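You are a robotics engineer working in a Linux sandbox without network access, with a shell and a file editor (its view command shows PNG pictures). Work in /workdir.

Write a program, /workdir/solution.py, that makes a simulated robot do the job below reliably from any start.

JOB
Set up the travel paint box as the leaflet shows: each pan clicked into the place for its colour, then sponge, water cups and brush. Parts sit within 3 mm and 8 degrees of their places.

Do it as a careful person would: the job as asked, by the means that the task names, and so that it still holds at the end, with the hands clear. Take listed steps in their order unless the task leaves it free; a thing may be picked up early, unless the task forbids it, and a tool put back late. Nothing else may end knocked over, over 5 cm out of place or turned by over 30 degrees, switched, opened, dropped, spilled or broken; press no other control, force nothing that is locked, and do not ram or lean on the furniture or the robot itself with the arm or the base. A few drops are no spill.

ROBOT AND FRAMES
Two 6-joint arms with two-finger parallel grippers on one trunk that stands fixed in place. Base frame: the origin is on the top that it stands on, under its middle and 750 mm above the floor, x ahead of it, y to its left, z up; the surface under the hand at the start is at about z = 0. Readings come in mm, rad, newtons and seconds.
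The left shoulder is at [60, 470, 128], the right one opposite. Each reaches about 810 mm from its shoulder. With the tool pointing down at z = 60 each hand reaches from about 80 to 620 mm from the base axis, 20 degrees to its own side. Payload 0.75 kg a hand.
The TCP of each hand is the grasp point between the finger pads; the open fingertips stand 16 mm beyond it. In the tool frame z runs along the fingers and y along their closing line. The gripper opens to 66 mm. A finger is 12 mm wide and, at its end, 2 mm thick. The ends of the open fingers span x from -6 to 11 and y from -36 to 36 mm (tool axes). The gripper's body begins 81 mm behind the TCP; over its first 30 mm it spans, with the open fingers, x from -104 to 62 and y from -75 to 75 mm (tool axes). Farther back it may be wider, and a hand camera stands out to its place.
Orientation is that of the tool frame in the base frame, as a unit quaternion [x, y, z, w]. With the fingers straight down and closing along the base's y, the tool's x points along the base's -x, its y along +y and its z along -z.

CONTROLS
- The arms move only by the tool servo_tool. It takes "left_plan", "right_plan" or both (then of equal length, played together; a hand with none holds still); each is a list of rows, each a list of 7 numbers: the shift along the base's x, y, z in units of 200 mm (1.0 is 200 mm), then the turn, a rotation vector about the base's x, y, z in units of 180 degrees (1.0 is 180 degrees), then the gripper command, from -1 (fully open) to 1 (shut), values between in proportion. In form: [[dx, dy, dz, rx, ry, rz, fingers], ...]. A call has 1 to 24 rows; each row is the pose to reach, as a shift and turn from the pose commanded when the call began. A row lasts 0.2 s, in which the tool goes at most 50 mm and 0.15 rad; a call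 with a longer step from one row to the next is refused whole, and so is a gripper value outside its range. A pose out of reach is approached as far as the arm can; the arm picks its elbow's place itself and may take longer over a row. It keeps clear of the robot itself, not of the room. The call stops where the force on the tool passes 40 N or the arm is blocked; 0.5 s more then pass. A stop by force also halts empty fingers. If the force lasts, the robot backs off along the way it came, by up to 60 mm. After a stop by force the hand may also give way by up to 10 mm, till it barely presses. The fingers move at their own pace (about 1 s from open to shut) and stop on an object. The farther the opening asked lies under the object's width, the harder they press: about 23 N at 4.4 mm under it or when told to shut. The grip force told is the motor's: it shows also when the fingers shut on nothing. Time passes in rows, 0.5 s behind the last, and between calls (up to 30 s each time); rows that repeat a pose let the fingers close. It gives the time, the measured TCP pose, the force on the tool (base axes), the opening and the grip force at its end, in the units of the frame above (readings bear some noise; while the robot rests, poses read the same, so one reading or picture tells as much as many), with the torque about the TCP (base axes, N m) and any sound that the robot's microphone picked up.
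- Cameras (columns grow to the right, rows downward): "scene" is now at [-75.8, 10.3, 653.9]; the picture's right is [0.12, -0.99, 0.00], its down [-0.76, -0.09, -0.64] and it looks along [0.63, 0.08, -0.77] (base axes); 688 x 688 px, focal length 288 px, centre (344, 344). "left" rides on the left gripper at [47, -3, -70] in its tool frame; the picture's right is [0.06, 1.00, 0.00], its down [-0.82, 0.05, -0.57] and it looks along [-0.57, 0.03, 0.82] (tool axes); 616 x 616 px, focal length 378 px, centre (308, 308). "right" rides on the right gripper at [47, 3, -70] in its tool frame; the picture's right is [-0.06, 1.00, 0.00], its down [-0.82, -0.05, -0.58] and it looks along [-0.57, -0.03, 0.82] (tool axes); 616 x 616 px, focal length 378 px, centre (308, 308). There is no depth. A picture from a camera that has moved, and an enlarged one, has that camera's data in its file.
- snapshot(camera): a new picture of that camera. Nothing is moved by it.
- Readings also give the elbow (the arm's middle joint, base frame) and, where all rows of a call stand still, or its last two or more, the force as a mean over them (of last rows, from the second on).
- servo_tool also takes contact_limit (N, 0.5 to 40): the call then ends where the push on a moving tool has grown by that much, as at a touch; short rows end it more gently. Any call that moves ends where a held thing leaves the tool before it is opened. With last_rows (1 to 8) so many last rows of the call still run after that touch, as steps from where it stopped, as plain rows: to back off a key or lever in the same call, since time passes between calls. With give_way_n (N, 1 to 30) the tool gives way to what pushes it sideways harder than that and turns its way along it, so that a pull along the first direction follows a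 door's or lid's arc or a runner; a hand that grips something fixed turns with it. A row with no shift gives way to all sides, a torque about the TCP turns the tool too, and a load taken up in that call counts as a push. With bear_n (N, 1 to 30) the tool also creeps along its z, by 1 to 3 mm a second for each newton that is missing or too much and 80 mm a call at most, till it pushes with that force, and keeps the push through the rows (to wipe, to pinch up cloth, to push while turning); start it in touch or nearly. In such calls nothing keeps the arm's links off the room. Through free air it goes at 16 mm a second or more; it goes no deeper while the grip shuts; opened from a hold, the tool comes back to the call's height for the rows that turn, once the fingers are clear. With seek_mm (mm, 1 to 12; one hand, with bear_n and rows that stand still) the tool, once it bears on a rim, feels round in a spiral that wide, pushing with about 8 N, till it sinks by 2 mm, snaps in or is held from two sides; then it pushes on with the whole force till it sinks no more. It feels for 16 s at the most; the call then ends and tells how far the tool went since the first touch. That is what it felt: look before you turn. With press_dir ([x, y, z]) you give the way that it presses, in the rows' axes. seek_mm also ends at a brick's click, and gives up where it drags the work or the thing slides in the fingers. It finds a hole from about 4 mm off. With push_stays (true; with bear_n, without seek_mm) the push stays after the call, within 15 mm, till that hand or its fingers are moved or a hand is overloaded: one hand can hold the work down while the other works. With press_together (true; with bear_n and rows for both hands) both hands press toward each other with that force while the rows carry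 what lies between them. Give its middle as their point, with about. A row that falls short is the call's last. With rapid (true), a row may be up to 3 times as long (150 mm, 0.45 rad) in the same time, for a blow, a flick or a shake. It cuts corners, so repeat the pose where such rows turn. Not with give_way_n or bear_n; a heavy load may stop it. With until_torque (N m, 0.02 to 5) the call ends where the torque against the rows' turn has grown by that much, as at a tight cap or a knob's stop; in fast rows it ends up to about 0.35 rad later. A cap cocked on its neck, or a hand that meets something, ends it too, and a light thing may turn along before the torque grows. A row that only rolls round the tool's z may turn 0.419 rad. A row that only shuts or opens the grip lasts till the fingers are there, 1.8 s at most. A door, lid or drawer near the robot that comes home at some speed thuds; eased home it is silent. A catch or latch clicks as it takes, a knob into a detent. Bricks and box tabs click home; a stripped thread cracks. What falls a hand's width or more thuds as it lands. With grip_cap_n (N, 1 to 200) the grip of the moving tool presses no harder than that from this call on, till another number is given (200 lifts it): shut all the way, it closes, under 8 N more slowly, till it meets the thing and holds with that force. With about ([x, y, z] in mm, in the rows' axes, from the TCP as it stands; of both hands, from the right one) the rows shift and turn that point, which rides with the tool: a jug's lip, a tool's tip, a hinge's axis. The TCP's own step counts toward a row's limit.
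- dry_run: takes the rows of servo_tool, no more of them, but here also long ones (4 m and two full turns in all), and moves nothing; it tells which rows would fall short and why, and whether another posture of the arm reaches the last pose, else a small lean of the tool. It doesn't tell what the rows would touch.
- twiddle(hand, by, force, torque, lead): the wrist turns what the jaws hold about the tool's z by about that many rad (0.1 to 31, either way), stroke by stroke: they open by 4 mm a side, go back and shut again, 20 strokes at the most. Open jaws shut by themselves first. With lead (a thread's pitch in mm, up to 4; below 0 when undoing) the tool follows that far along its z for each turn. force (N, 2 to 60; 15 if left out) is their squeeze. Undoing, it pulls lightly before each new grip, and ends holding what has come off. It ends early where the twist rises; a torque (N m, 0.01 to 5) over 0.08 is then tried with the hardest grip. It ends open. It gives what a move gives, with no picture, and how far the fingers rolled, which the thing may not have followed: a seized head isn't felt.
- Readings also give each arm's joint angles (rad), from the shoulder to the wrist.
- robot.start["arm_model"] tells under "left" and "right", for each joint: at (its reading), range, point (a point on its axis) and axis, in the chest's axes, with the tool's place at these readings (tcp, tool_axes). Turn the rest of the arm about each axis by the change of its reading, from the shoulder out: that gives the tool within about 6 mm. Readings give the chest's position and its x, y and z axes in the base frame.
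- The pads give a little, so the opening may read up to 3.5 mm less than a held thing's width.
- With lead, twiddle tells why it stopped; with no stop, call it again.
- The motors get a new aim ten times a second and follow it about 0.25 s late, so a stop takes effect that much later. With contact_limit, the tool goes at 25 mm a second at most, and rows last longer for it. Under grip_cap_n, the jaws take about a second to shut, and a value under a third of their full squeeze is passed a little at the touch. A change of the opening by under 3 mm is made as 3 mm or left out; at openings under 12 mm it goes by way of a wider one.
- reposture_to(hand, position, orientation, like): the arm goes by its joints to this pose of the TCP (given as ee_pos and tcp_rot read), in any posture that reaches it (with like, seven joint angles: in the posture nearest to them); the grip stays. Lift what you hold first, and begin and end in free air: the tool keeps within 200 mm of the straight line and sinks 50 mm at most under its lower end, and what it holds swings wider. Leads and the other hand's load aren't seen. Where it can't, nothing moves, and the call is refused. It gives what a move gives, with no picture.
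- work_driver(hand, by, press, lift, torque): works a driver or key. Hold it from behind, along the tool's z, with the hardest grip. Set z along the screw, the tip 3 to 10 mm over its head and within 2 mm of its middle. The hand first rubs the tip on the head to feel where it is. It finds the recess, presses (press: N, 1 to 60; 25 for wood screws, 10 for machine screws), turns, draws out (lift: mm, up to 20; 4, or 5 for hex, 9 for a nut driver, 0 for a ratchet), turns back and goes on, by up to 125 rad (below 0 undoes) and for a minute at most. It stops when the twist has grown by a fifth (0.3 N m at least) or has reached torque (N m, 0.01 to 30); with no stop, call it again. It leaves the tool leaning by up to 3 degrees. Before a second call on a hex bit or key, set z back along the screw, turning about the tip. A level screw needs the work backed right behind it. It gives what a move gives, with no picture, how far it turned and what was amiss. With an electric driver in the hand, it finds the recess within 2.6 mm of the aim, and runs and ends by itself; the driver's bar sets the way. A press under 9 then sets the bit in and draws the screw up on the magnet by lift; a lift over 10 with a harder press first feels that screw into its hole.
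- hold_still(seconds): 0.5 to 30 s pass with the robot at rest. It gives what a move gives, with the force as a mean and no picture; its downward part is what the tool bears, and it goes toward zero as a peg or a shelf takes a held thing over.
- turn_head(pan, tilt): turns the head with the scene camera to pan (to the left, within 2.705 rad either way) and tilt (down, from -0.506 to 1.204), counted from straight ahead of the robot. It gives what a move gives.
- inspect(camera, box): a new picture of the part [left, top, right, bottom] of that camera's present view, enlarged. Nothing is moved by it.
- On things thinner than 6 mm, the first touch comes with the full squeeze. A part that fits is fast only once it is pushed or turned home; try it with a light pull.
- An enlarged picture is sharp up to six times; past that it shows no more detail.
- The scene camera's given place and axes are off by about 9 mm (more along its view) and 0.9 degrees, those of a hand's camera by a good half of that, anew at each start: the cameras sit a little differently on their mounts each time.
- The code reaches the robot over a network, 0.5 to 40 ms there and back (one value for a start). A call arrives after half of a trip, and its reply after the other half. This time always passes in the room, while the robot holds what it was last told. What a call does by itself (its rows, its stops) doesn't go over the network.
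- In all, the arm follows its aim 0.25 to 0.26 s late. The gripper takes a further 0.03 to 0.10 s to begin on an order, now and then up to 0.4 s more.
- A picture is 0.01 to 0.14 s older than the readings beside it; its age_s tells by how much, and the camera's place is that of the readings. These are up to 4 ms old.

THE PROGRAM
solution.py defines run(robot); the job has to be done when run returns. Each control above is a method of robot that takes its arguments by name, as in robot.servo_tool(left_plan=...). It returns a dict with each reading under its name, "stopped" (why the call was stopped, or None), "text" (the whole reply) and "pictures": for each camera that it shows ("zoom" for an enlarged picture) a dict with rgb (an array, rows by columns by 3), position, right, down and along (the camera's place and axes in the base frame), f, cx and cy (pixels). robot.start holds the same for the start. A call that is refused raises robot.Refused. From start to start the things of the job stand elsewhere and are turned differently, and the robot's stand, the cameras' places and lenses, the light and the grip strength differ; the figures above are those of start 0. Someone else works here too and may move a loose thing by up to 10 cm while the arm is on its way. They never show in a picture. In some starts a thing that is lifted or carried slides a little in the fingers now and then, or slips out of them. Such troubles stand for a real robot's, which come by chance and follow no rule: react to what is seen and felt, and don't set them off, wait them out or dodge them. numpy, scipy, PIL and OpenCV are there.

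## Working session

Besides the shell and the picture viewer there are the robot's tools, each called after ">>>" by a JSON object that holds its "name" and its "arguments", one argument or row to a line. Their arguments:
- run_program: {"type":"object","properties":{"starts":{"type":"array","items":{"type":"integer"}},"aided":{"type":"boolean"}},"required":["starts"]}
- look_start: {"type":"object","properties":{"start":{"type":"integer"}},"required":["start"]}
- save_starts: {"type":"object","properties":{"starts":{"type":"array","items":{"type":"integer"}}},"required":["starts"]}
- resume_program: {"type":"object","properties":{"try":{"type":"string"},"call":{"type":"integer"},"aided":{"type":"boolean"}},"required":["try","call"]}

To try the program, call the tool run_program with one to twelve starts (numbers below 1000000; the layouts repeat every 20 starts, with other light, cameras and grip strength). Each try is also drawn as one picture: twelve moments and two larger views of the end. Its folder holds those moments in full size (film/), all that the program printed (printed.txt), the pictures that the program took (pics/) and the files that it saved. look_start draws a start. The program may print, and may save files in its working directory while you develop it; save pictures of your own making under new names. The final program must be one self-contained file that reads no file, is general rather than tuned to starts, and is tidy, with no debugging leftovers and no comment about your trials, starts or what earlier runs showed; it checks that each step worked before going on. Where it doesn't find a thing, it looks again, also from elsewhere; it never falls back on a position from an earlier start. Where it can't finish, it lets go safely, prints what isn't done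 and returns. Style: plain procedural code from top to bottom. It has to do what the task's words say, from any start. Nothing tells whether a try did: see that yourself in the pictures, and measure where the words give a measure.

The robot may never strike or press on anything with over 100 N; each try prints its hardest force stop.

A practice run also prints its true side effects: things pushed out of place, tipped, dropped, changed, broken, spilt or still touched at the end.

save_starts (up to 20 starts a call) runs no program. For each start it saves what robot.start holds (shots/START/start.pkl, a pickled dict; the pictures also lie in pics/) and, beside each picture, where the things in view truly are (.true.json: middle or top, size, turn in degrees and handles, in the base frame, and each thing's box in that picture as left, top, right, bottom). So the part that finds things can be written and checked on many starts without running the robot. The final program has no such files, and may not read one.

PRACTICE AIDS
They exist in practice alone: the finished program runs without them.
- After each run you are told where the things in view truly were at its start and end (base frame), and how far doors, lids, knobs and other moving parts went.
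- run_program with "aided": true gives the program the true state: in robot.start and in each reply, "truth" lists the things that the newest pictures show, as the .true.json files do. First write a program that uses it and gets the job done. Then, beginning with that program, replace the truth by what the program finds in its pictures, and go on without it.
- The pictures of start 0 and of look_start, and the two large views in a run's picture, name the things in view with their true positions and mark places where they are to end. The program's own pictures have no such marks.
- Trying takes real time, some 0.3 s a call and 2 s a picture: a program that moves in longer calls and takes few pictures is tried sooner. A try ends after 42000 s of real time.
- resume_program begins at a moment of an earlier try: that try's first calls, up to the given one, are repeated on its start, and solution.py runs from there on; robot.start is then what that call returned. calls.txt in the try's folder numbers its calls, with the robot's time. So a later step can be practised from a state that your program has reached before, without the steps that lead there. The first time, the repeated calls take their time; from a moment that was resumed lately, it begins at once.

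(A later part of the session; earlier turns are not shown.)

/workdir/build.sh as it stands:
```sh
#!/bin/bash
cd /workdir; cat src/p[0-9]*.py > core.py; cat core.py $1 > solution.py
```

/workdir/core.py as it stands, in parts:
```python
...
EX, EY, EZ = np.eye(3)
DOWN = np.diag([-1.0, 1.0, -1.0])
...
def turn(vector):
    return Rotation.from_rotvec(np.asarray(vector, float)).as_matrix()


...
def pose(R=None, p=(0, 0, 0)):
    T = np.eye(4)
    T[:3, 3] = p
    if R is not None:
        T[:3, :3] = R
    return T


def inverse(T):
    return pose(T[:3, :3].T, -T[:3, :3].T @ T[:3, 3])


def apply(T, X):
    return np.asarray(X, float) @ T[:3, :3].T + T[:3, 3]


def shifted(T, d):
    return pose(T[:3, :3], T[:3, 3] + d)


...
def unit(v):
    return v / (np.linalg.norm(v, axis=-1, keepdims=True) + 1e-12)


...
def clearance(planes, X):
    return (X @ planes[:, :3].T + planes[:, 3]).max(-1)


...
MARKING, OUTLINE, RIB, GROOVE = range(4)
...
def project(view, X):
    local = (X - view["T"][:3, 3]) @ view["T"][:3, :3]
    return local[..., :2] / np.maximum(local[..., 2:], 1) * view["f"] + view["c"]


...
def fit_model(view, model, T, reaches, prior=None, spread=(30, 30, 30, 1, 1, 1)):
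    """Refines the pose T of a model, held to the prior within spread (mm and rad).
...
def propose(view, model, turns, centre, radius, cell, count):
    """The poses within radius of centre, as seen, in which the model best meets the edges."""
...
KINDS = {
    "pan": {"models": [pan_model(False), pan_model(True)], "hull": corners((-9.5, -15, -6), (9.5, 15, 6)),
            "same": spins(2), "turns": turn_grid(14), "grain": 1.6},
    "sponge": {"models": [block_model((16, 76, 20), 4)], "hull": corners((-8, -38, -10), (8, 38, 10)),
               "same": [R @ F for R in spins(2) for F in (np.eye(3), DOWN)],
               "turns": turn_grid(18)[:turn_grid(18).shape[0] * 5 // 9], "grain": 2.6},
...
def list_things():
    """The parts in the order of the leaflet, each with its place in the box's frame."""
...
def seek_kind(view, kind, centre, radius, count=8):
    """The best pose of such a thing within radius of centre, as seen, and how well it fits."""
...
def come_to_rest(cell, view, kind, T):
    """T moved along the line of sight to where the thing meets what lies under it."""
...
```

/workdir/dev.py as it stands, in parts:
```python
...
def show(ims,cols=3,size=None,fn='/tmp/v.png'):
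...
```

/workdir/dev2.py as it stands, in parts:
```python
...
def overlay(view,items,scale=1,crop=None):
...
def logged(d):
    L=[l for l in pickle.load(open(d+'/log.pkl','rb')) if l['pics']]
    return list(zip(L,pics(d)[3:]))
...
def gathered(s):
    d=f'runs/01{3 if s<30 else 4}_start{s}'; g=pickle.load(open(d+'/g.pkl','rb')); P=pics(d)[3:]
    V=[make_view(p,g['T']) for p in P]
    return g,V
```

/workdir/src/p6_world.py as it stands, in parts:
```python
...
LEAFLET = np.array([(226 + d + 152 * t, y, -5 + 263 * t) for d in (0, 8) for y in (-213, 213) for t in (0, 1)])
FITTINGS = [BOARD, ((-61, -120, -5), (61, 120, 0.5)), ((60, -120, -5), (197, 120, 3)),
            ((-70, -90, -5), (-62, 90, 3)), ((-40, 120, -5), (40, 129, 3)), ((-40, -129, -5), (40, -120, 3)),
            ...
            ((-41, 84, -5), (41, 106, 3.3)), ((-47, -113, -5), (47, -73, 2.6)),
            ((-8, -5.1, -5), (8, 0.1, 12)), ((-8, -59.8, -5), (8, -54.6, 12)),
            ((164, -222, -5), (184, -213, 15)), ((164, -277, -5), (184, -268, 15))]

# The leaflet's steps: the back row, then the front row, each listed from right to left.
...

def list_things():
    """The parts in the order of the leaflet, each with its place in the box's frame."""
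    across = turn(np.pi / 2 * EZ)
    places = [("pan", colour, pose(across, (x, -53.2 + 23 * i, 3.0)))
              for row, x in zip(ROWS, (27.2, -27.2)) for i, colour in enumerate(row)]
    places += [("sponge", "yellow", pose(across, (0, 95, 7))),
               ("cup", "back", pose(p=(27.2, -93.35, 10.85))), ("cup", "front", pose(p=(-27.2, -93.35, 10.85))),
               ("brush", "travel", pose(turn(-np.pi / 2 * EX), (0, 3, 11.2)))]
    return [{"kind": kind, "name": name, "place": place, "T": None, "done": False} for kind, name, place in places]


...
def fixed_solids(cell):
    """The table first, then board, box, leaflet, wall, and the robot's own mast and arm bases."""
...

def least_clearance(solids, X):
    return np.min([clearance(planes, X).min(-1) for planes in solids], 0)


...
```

View /tmp/v.png

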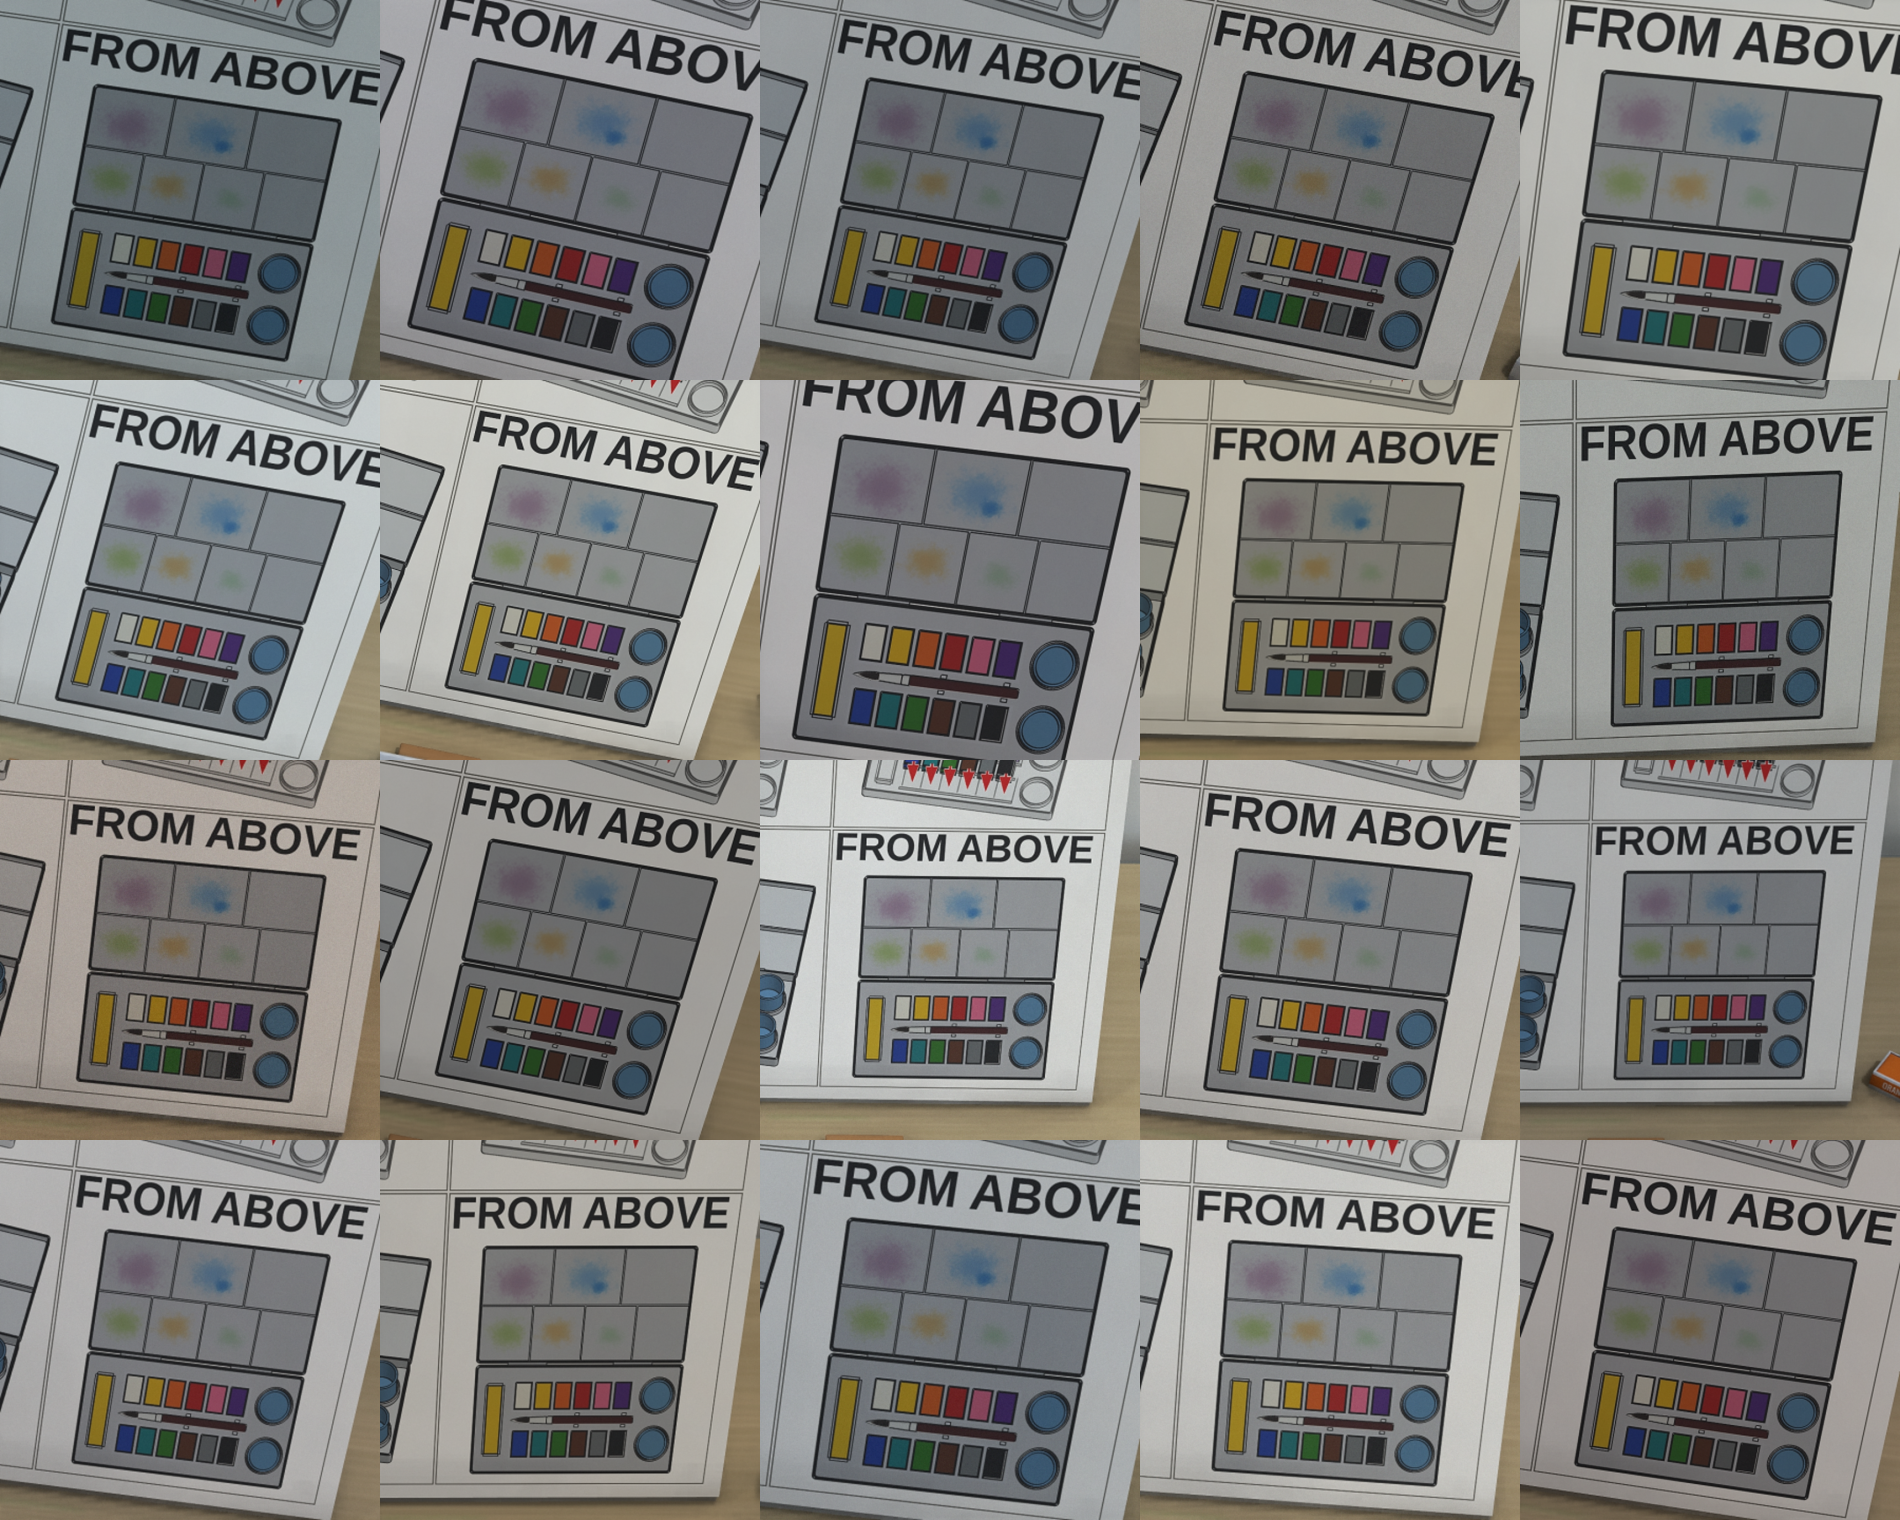

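```bash
cd /workdir && cat >> dev2.py <<'E'
def true_cell(s):
    g,V=gathered(s); y=min((90,140,-10),key=lambda y:abs(y-g['box'][1,3])); box=pose(p=(292.3,y,18))
    fix=box@inverse(g['box'])
    for v in V: v['T']=fix@v['T']
    return dict(box=box,things=list_things(),clutter=[]),g['truth'],V
def kind_of(t): return [k for k in KINDS if k in t['name']][0]
E
cat > t_fit.py <<'E'
from dev2 import *
import time,sys
out=[]; rnd=np.random.default_rng(0)
for s in range(int(sys.argv[1]),int(sys.argv[2])):
    cell,truth,V=true_cell(s); t0=time.time()
    for t in truth:
        k=kind_of(t); c=np.array(t['centre'])
        v=min(V[3:11],key=lambda v:np.abs(project(v,c)/v['rgb'].shape[1::-1]-.5).max())
        T,q,L=seek_kind(v,k,c+rnd.uniform(-8,8,3),18)
        R=come_to_rest(cell,v,k,T); tilt=np.degrees(np.arccos(T[2,2]))
        out.append((s,t,T,R,q,L))
        bad=np.abs(R[:3,3]-c).max()>4 or q<.6 or (k in('pan','cup') and abs(tilt-t['tilt'])>9)
        if bad: print(s,t['name'],c,t['tilt'],'raw',T[:3,3]-c,'rest',R[:3,3]-c,'tilt %.0f q %.2f L %.0f'%(tilt,q,L))
    print(s,'%.1fs'%(time.time()-t0))
pickle.dump(out,open(f'/tmp/fits{sys.argv[1]}.pkl','wb'))
E
export OMP_NUM_THREADS=1 OPENBLAS_NUM_THREADS=1; (python3 t_fit.py 20 30 > /tmp/o1 2>&1 & python3 t_fit.py 30 40 > /tmp/o2 2>&1; wait); cat /tmp/o1 /tmp/o2
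```

```text
20 short travel brush [ 466. -122.   28.] 9 raw [-0.18 -0.51  2.18] rest [ 6.39 -2.2  -5.5 ] tilt 85 q 0.73 L 224
20 3.3s
21 short travel brush [466. -72.  28.] 9 raw [ 2.32 -2.45 -0.69] rest [ 11.09  -3.95 -11.  ] tilt 92 q 0.74 L 287
21 red full pan [370. 462.   6.] 0 raw [-0.85  0.21  1.78] rest [-8.12 -6.86 12.5 ] tilt 2 q 0.62 L 249
21 3.3s
22 short travel brush [ 466. -122.   28.] 9 raw [-2.03 -1.36  3.94] rest [-8.07  0.13 10.5 ] tilt 111 q 0.68 L 251
22 3.3s
23 short travel brush [ 466. -122.   28.] 9 raw [ -1.84 -23.89   3.99] rest [  3.18 -25.32  -1.5 ] tilt 101 q 0.64 L 291
23 white full pan [ 548. -150.   19.] 0 raw [-2.02 -1.44  2.8 ] rest [ 1.39 -2.32 -0.5 ] tilt 179 q 0.88 L 95
23 red full pan [340. 413.   6.] 0 raw [-0.26  0.77  1.04] rest [-8.06 -6.54 12.5 ] tilt 0 q 0.65 L 258
23 3.5s
24 short travel brush [ 466. -122.   28.] 9 raw [-5.19  0.81  7.23] rest [ 4.27 -1.41 -3.  ] tilt 83 q 0.81 L 219
24 3.2s
25 short travel brush [ 466. -122.   28.] 9 raw [ 3.86 -2.74 -2.42] rest [ 11.82  -4.9  -11.  ] tilt 91 q 0.71 L 271
25 white full pan [237. -88.  19.] 0 raw [-8.54  1.5  12.53] rest [-3.42 -0.32  3.  ] tilt 160 q 0.64 L 155
25 orange full pan [ 420. -233.    6.] 0 raw [ 0.57 -2.67 -0.04] rest [-9.3   2.39 12.  ] tilt 2 q 0.78 L 209
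25 3.0s
26 short travel brush [ 466. -122.   28.] 9 raw [ 3.93 -2.67 -2.49] rest [ 11.65  -4.63 -11.  ] tilt 92 q 0.72 L 266
26 3.1s
27 yellow full pan [246. 413.   6.] 0 raw [-1.44  0.2   2.14] rest [-7.   -6.38 12.5 ] tilt 1 q 0.61 L 263
27 3.4s
28 short travel brush [ 467. -222.   28.] 9 raw [ 2.14  6.69 -1.89] rest [-6.5   9.81  7.5 ] tilt 74 q 0.68 L 265
28 white full pan [ 268. -197.   19.] 0 raw [  6.02  -5.17 -11.42] rest [-2.1  -0.96  2.5 ] tilt 13 q 0.73 L 182
28 3.4s
29 short travel brush [ 467. -222.   28.] 9 raw [-10.56   3.62  11.79] rest [ 4.17 -1.91 -4.  ] tilt 83 q 0.77 L 277
29 3.6s
30 short travel brush [ 466. -122.   28.] 9 raw [-0.32 -0.3   2.14] rest [ 5.17 -1.51 -4.  ] tilt 83 q 0.76 L 226
30 3.4s
31 short travel brush [ 466. -122.   28.] 9 raw [  3.7  -24.51  -2.15] rest [ -3.34 -22.51   5.5 ] tilt 76 q 0.59 L 310
31 white full pan [ 503. -167.   19.] 0 raw [-21.91   7.68  -8.01] rest [-35.68  11.81   7.  ] tilt 119 q 0.58 L 155
31 brown full pan [410. 412.   6.] 0 raw [-1.19 -0.16  2.32] rest [-8.93 -6.21 12.  ] tilt 2 q 0.59 L 254
31 3.2s
32 short travel brush [ 466. -222.   28.] 9 raw [-8.44  3.21 11.74] rest [ 6.19 -2.67 -5.  ] tilt 84 q 0.73 L 282
32 3.2s
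33 small water cup [ 327. -234.   21.] 31 raw [-8.14  0.67 11.86] rest [ 0.56 -4.34 -1.  ] tilt 31 q 0.88 L 210
33 white full pan [ 360. -151.   19.] 0 raw [ 0.94 -2.77 -1.02] rest [ 0.57 -2.64 -0.5 ] tilt 179 q 0.77 L 98
33 3.5s
34 firm sponge block [174. 301.   8.] 90 raw [-2.45 -1.93  7.49] rest [-1.84 -1.23  6.  ] tilt 7 q 0.81 L 173
34 short travel brush [ 467. -222.   28.] 9 raw [-6.79  2.49  8.05] rest [ 4.79 -1.99 -5.  ] tilt 84 q 0.72 L 274
34 3.5s
35 short travel brush [ 466. -122.   28.] 9 raw [-2.77  0.32  4.84] rest [ 4.3  -1.27 -3.  ] tilt 83 q 0.75 L 227
35 white full pan [ 350. -206.   19.] 0 raw [-0.94 -2.44 -0.02] rest [-3.4  -1.25  3.5 ] tilt 152 q 0.84 L 98
35 3.3s
36 short travel brush [ 467. -222.   28.] 9 raw [-7.34  2.6   8.2 ] rest [ 4.68 -2.35 -5.  ] tilt 84 q 0.74 L 273
36 3.0s
37 short travel brush [ 466. -122.   28.] 9 raw [-7.01  1.4   9.6 ] rest [ 4.36 -1.41 -3.  ] tilt 83 q 0.79 L 227
37 3.4s
38 firm sponge block [461. 330.  23.] 0 raw [ 3.7   3.41 -8.14] rest [-26.47 -14.97  28.5 ] tilt 84 q 0.65 L 165
38 short travel brush [ 466. -122.   28.] 9 raw [-1.68 -0.12  3.97] rest [ 5.06 -1.73 -4.  ] tilt 84 q 0.75 L 243
38 3.4s
39 short travel brush [ 466. -122.   28.] 9 raw [-10.12   2.28  12.81] rest [ 2.81 -1.04 -2.  ] tilt 82 q 0.50 L 224
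39 3.5s
```

```bash
cd /workdir && cat > tmp_a.py <<'E'
from dev2 import *
ims=[]
for s in (20,25,29,36):
    cell,truth,V=true_cell(s)
    t=[t for t in truth if 'brush' in t['name']][0]; c=np.array(t['centre'])
    v=min(V[3:11],key=lambda v:np.abs(project(v,c)/v['rgb'].shape[1::-1]-.5).max())
    T=pose(turn(-np.pi/2*EX),c)
    T,q,L=fit_model(v,KINDS['brush']['models'][0],T,(5,3,2,1),spread=(10,10,.5,.01,.01,.1)); print(T[:3,3]-c,q,L)
    for items in ([],[(KINDS['brush']['models'][0],T,(0,255,0))]):
        im=overlay(v,items,3,(c,85)); im=cv2.resize(im,(900,900)); ims.append(im[330:570])
show(ims,2)
E
python3 tmp_a.py; python3 - <<'E'
import sys; sys.path.insert(0,'/workdir')
import os; os.chdir('/workdir')
from dev2 import *
for d in ('runs/007_start0',):
    for i,(l,p) in enumerate(logged(d)): print(i,{k:v for k,v in l.items() if k in('tag','name')},os.path.basename(p['fn']),end='; ')
E
```

```text
[ 1.63 -1.97  0.  ] 0.7142255523265719 219.09338290323393
[ 1.21 -2.06  0.12] 0.6231102806080887 268.9116189480381
[ 0.49 -1.8  -0.04] 0.7446944098851491 275.49973464082257
[-0.43 -1.68  0.16] 0.6558053235816981 276.39312650366514
0 {'tag': 'green full pan'} 008_left.png; 1 {'tag': 'green full pan'} 009_zoom.png; 2 {'tag': 'blue full pan'} 013_left.png; 3 {'tag': 'blue full pan'} 014_zoom.png; 4 {'tag': 'yellow full pan'} 019_left.png; 5 {'tag': 'yellow full pan'} 020_zoom.png; 6 {'tag': 'brown full pan'} 024_left.png; 7 {'tag': 'brown full pan'} 025_zoom.png; 8 {'tag': 'pink full pan'} 030_left.png; 9 {'tag': 'pink full pan'} 031_zoom.png; 10 {'tag': 'firm sponge block'} 036_left.png; 11 {'tag': 'firm sponge block'} 037_zoom.png; 12 {'tag': 'grey full pan'} 041_left.png; 13 {'tag': 'grey full pan'} 042_zoom.png; 14 {'tag': 'red full pan'} 047_left.png; 15 {'tag': 'red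 full pan'} 048_zoom.png; 16 {'tag': 'small water cup'} 055_right.png; 17 {'tag': 'small water cup'} 056_zoom.png; 18 {'tag': 'short travel brush'} 060_right.png; 19 {'tag': 'short travel brush'} 061_zoom.png; 20 {'tag': 'teal full pan'} 066_right.png; 21 {'tag': 'teal full pan'} 067_zoom.png; 22 {'tag': 'white full pan'} 071_right.png; 23 {'tag': 'white full pan'} 072_zoom.png; 24 {'tag': 'purple full pan'} 077_right.png; 25 {'tag': 'purple full pan'} 078_zoom.png; 26 {'tag': 'small water cup'} 083_right.png; 27 {'tag': 'small water cup'} 084_zoom.png; 28 {'tag': 'black full pan'} 088_right.png; 29 {'tag': 'black full pan'} 089_zoom.png; 30 {'tag': 'orange full pan'} 094_right.png; 31 {'tag': 'orange full pan'} 095_zoom.png; 
```

View /tmp/v.png

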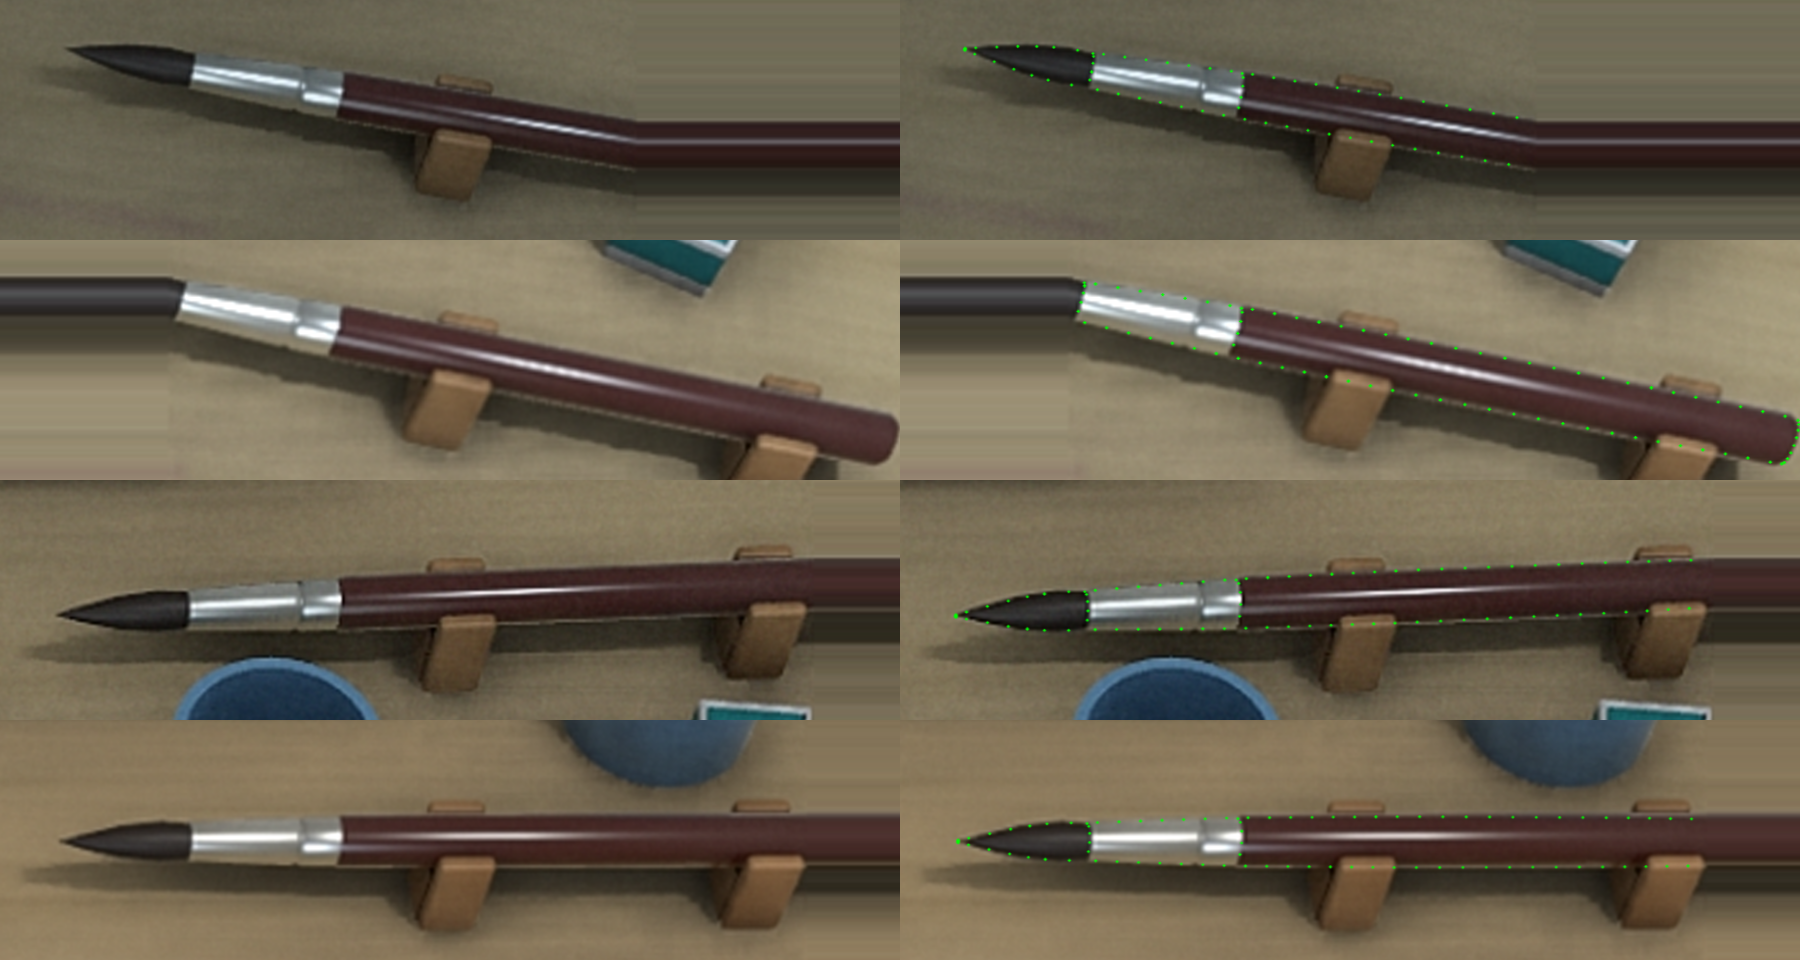

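```bash
cd /workdir && python3 - <<'E'
s=open('src/p6_world.py').read()
s=s.replace('''            ((-8, -5.1, -5), (8, 0.1, 12)), ((-8, -59.8, -5), (8, -54.6, 12)),
            ((164, -222, -5), (184, -213, 15)), ((164, -277, -5), (184, -268, 15))]
''','''            *(((-8, y - 2.6, -5), (8, y + 2.6, 7)) for y in (-2.5, -57.2)),
            *(((x - 1.4, y - 2.6, -5), (x + 1.4, y + 2.6, 12)) for x in (-6.6, 6.6) for y in (-2.5, -57.2)),
            *(((165, y - 5, -5), (183, y + 5, 5.7)) for y in (-217.5, -272.5)),
            *(((x - 2, y - 5, -5), (x + 2, y + 5, 13)) for x in (167, 181) for y in (-217.5, -272.5))]
''')
s=s.replace("((-61, -120, -5), (61, 120, 0.5)), ((60, -120, -5), (197, 120, 3)),","((-61, -120, -5), (61, 120, 0)), ((60, -120, -5), (188, 120, 3)),")
open('src/p6_world.py','w').write(s)
E
cat > src/p7_seeing.py <<'E'


# ---------------------------------------------------------------- finding the parts

FREE = (10, 10, 10, 0.4, 0.4, 0.4)
RESTING = (10, 10, 1.0, 0.015, 0.015, 0.4)


def merit(fit):
    return (fit[1] - 0.4) * fit[2]


def fit_kind(view, kind, T, reaches, spread):
    """The best fit from T on; a pan is also tried as the white one and the other way up."""
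    models = KINDS[kind]["models"]
    fit = fit_model(view, models[0], T, reaches, spread=spread)
    if kind != "pan":
        return fit
    return max([fit] + [fit_model(view, model, start @ pose(R), reaches[-3:], spread=spread)
                        for model, R, start in ((models[1], None, T), (models[0], DOWN, fit[0]), (models[1], DOWN, T))],
               key=merit)


def levelled(kind, T):
    """T turned by the least angle that lets such a thing lie flat."""
    up = T[2, :3]
    ways = np.array([EZ, unit(up * (1, 1, 0))]) if kind in ("cup", "brush") else np.eye(3)
    way = ways[np.argmax(np.abs(ways @ up))]
    way = T[:3, :3] @ way * np.sign(way @ up)
    return pose(turn(unit(np.cross(way, EZ)) * np.arccos(min(way[2], 1))) @ T[:3, :3], T[:3, 3])


def come_to_rest(solids, view, kind, T):
    """T moved along the line of sight to where the thing touches what lies under it."""
    way = T[:3, 3] - view["T"][:3, 3]
    doubt = 0.025 * np.linalg.norm(way)
    steps = np.arange(-50, 50, 0.5)
    X = apply(T, KINDS[kind]["skin"]) + steps[:, None, None] * unit(way)
    solids = solids_near(solids, X[len(X) // 2], 55)
    gap, lower = least_clearance(solids, X), least_clearance(solids, X - 2 * EZ)
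    misfit = np.minimum(gap, 0) ** 2 + np.maximum(lower + 2, 0) ** 2 + (steps / doubt) ** 2
    return shifted(T, unit(way) * steps[np.argmin(misfit)])


def seek_kind(view, solids, kind, centre, radius, guesses=()):
    """The best pose of such a thing within radius of centre, as seen, and how well it fits.

    Lying flat is likelier than leaning, the more so where there is nothing to lean on."""
    model, turns, grain = KINDS[kind]["models"][0], KINDS[kind]["turns"], KINDS[kind]["grain"]
    reaches = grain * np.array([2, 1.2, 0.7, 0.4])
    flat = turns[np.abs(turns[:, 2]).max(1) > 0.995]
    leaning = [fit_model(view, model, T, reaches[:3], spread=FREE)
               for T in propose(view, model, turns, centre, radius, grain, 8) + list(guesses)]
    leaning = [fit_kind(view, kind, fit[0], reaches[1:], FREE) for fit in sorted(leaning, key=merit)[-3:]]
    fits = []
    for T in propose(view, model, flat, centre, radius, grain, 4) + [fit[0] for fit in leaning] + list(guesses):
        T = come_to_rest(solids, view, kind, levelled(kind, T))
        fits.append(fit_kind(view, kind, T, reaches, RESTING))
    for T, share, length in leaning:
        X = apply(come_to_rest(solids, view, kind, T), KINDS[kind]["skin"])
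        propped = least_clearance(solids, X[X[:, 2] > X[:, 2].min() + 4]) < 3
        fits.append((T, share, length * (0.85 if propped else 0.5)))
    return max(fits, key=merit)
E
python3 - <<'E'
s=open('/workdir/src/p6_world.py').read()
s=s.replace('''def list_things():''','''for shape in KINDS.values():
    shape["skin"] = shape["models"][0][shape["models"][0][:, 15] == OUTLINE, :3]


def list_things():''')
s=s.replace('''def least_clearance(''','''def solids_near(solids, X, reach):
    """The table, and those of the other solids that come within reach of the points X."""
    middle = X.mean(0)
    reach += np.linalg.norm(X - middle, axis=1).max()
    return solids[:1] + [planes for planes in solids[1:] if clearance(planes, middle) < reach]


def least_clearance(''')
open('/workdir/src/p6_world.py','w').write(s)
E
cat >> dev2.py <<'E'
def mosaic(s):
    cell,truth,V=true_cell(s); tiles=V[3:11]; full=V[0]; k=full['f']*0+1750/full['f']
    ends=np.array([[(np.array(e)-v['c'])/v['f'] for e in ((0,0),v['rgb'].shape[1::-1])] for v in tiles])
    lo,hi=ends[:,0].min(0),ends[:,1].max(0); f=1750.; size=((hi-lo)*f).astype(int); c=-lo*f
    rgb=cv2.warpAffine(full['rgb'],np.c_[np.eye(2)*f/full['f'],c-full['c']*f/full['f']],tuple(size.tolist()),flags=cv2.INTER_CUBIC)
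    for v in sorted(tiles,key=lambda v:v['f']):
        M=np.c_[np.eye(2)*f/v['f'],c-v['c']*f/v['f']]
        m=cv2.warpAffine(np.ones(v['rgb'].shape[:2],np.float32),M,tuple(size.tolist()))>.999
        m=cv2.erode(np.uint8(m),np.ones((5,5)))>0
        rgb[m]=cv2.warpAffine(v['rgb'],M,tuple(size.tolist()),flags=cv2.INTER_CUBIC)[m]
    return cell,truth,dict(full,rgb=rgb.clip(0,255),f=f,c=c)
E
cat > t_fit.py <<'E'
from dev2 import *
import time,sys
out=[]; rnd=np.random.default_rng(0)
for s in range(int(sys.argv[1]),int(sys.argv[2])):
    cell,truth,v=mosaic(s); t0=time.time(); S=fixed_solids(cell); v['solids']=S[1:2]
    for t in truth:
        k=kind_of(t); c=np.array(t['centre'])
        T,q,L=seek_kind(v,S,k,c+rnd.uniform(-8,8,3),18)
        R=come_to_rest(S,v,k,T); tilt=np.degrees(np.arccos(T[2,2]))
        out.append((s,t,T,R,q,L))
        bad=np.abs(R[:3,3]-c).max()>4 or q<.6 or (k in('pan','cup') and abs(tilt-t['tilt'])>9) or (k=='sponge' and abs(tilt-t['tilt'])>9 and abs(180-tilt-t['tilt'])>9)
        if bad: print(s,t['name'],c,t['tilt'],'raw',T[:3,3]-c,'rest',R[:3,3]-c,'tilt %.0f q %.2f L %.0f'%(tilt,q,L))
print(s,'%.1fs'%(time.time()-t0))
pickle.dump(out,open(f'/tmp/fits{sys.argv[1]}.pkl','wb'))
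E
./build.sh; export OMP_NUM_THREADS=1 OPENBLAS_NUM_THREADS=1; (python3 t_fit.py 20 30 > /tmp/o1 2>&1 & python3 t_fit.py 30 40 > /tmp/o2 2>&1; wait); cat /tmp/o1 /tmp/o2
```

```text
21 short travel brush [466. -72.  28.] 9 raw [-3.84 -1.21  6.52] rest [-4.8  -1.05  7.66] tilt 90 q 0.73 L 318
22 firm sponge block [367. 395.  23.] 0 raw [ 2.73  3.85 -3.74] rest [-0.21  1.37  0.19] tilt 72 q 0.77 L 144
22 short travel brush [ 466. -122.   28.] 9 raw [-4.38 -0.56  6.51] rest [-5.04 -0.39  7.24] tilt 89 q 0.73 L 313
23 short travel brush [ 466. -122.   28.] 9 raw [-4.5  -0.55  6.73] rest [-4.83 -0.47  7.09] tilt 89 q 0.77 L 315
25 firm sponge block [452. 314.  23.] 0 raw [ 1.88  1.46 -2.23] rest [ 1.57  1.3  -1.88] tilt 89 q 0.70 L 192
25 short travel brush [ 466. -122.   28.] 9 raw [-4.71 -0.23  6.78] rest [-5.05 -0.14  7.14] tilt 89 q 0.70 L 317
26 short travel brush [ 466. -122.   28.] 9 raw [-3.84 -0.54  6.08] rest [-4.83 -0.29  7.18] tilt 90 q 0.74 L 315
27 short travel brush [ 466. -122.   28.] 9 raw [-4.08 -0.8   6.24] rest [-5.08 -0.57  7.34] tilt 90 q 0.80 L 311
28 firm sponge block [169. 204.   8.] 90 raw [ 3.33  2.64 -2.35] rest [-3.51 -2.96 13.9 ] tilt 27 q 0.79 L 156
29 short travel brush [ 467. -222.   28.] 9 raw [-5.97  0.55  6.87] rest [-6.3   0.67  7.23] tilt 89 q 0.73 L 307
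29 11.4s
31 short travel brush [ 466. -122.   28.] 9 raw [-5.   -0.45  7.19] rest [-5.34 -0.37  7.55] tilt 89 q 0.70 L 313
31 white full pan [ 503. -167.   19.] 0 raw [ 0.42 -1.02 -0.25] rest [ 0.08 -0.92  0.1 ] tilt 180 q 0.60 L 98
32 short travel brush [ 466. -222.   28.] 9 raw [-4.27  0.44  6.96] rest [-3.64  0.18  6.23] tilt 89 q 0.69 L 307
33 small water cup [ 327. -234.   21.] 31 raw [-8.51  0.88 12.41] rest [ 0.02 -4.03 -0.21] tilt 31 q 0.89 L 179
33 short travel brush [ 466. -122.   28.] 9 raw [-4.64 -0.76  6.83] rest [-4.97 -0.68  7.19] tilt 89 q 0.72 L 312
35 short travel brush [ 466. -122.   28.] 9 raw [-4.65 -0.7   6.86] rest [-4.98 -0.62  7.23] tilt 89 q 0.67 L 312
36 firm sponge block [333. 307.  20.] 25 raw [ 1.04  1.93 -0.76] rest [-0.26  0.96  1.15] tilt 35 q 0.90 L 163
37 short travel brush [ 466. -122.   28.] 9 raw [-4.61 -0.45  6.92] rest [-4.94 -0.37  7.28] tilt 89 q 0.72 L 312
38 short travel brush [ 466. -122.   28.] 9 raw [-3.8  -0.8   6.43] rest [-4.12 -0.72  6.8 ] tilt 89 q 0.67 L 309
39 firm sponge block [243. 423.   8.] 90 raw [-1.22  0.06  1.99] rest [-1.42 -0.18  2.39] tilt 0 q 0.73 L 195
39 short travel brush [ 466. -122.   28.] 9 raw [-9.45  5.68  8.25] rest [-12.04   6.33  11.23] tilt 102 q 0.38 L 245
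39 10.7s
```

```bash
cd /workdir && cat > tmp_a.py <<'E'
from dev2 import *
ims=[]
F=pickle.load(open('/tmp/fits20.pkl','rb'))+pickle.load(open('/tmp/fits30.pkl','rb'))
for s,n in ((22,'sponge'),(25,'sponge'),(28,'sponge'),(39,'sponge'),(36,'sponge'),(31,'white'),(39,'brush'),(33,'white')):
    cell,truth,v=mosaic(s)
    _,t,T,R,q,L=[f for f in F if f[0]==s and n in f[1]['name']][0]
    for items in ([],[(KINDS[kind_of(t)]['models'][0],T,(0,255,0))]):
        im=overlay(v,items,2,(np.array(t['centre']),{'sponge':50,'white':28,'brush':85}[n])); ims.append(cv2.resize(im,(440,440),interpolation=cv2.INTER_CUBIC))
show(ims,4)
E
python3 tmp_a.py
```

```text
(no output)
```

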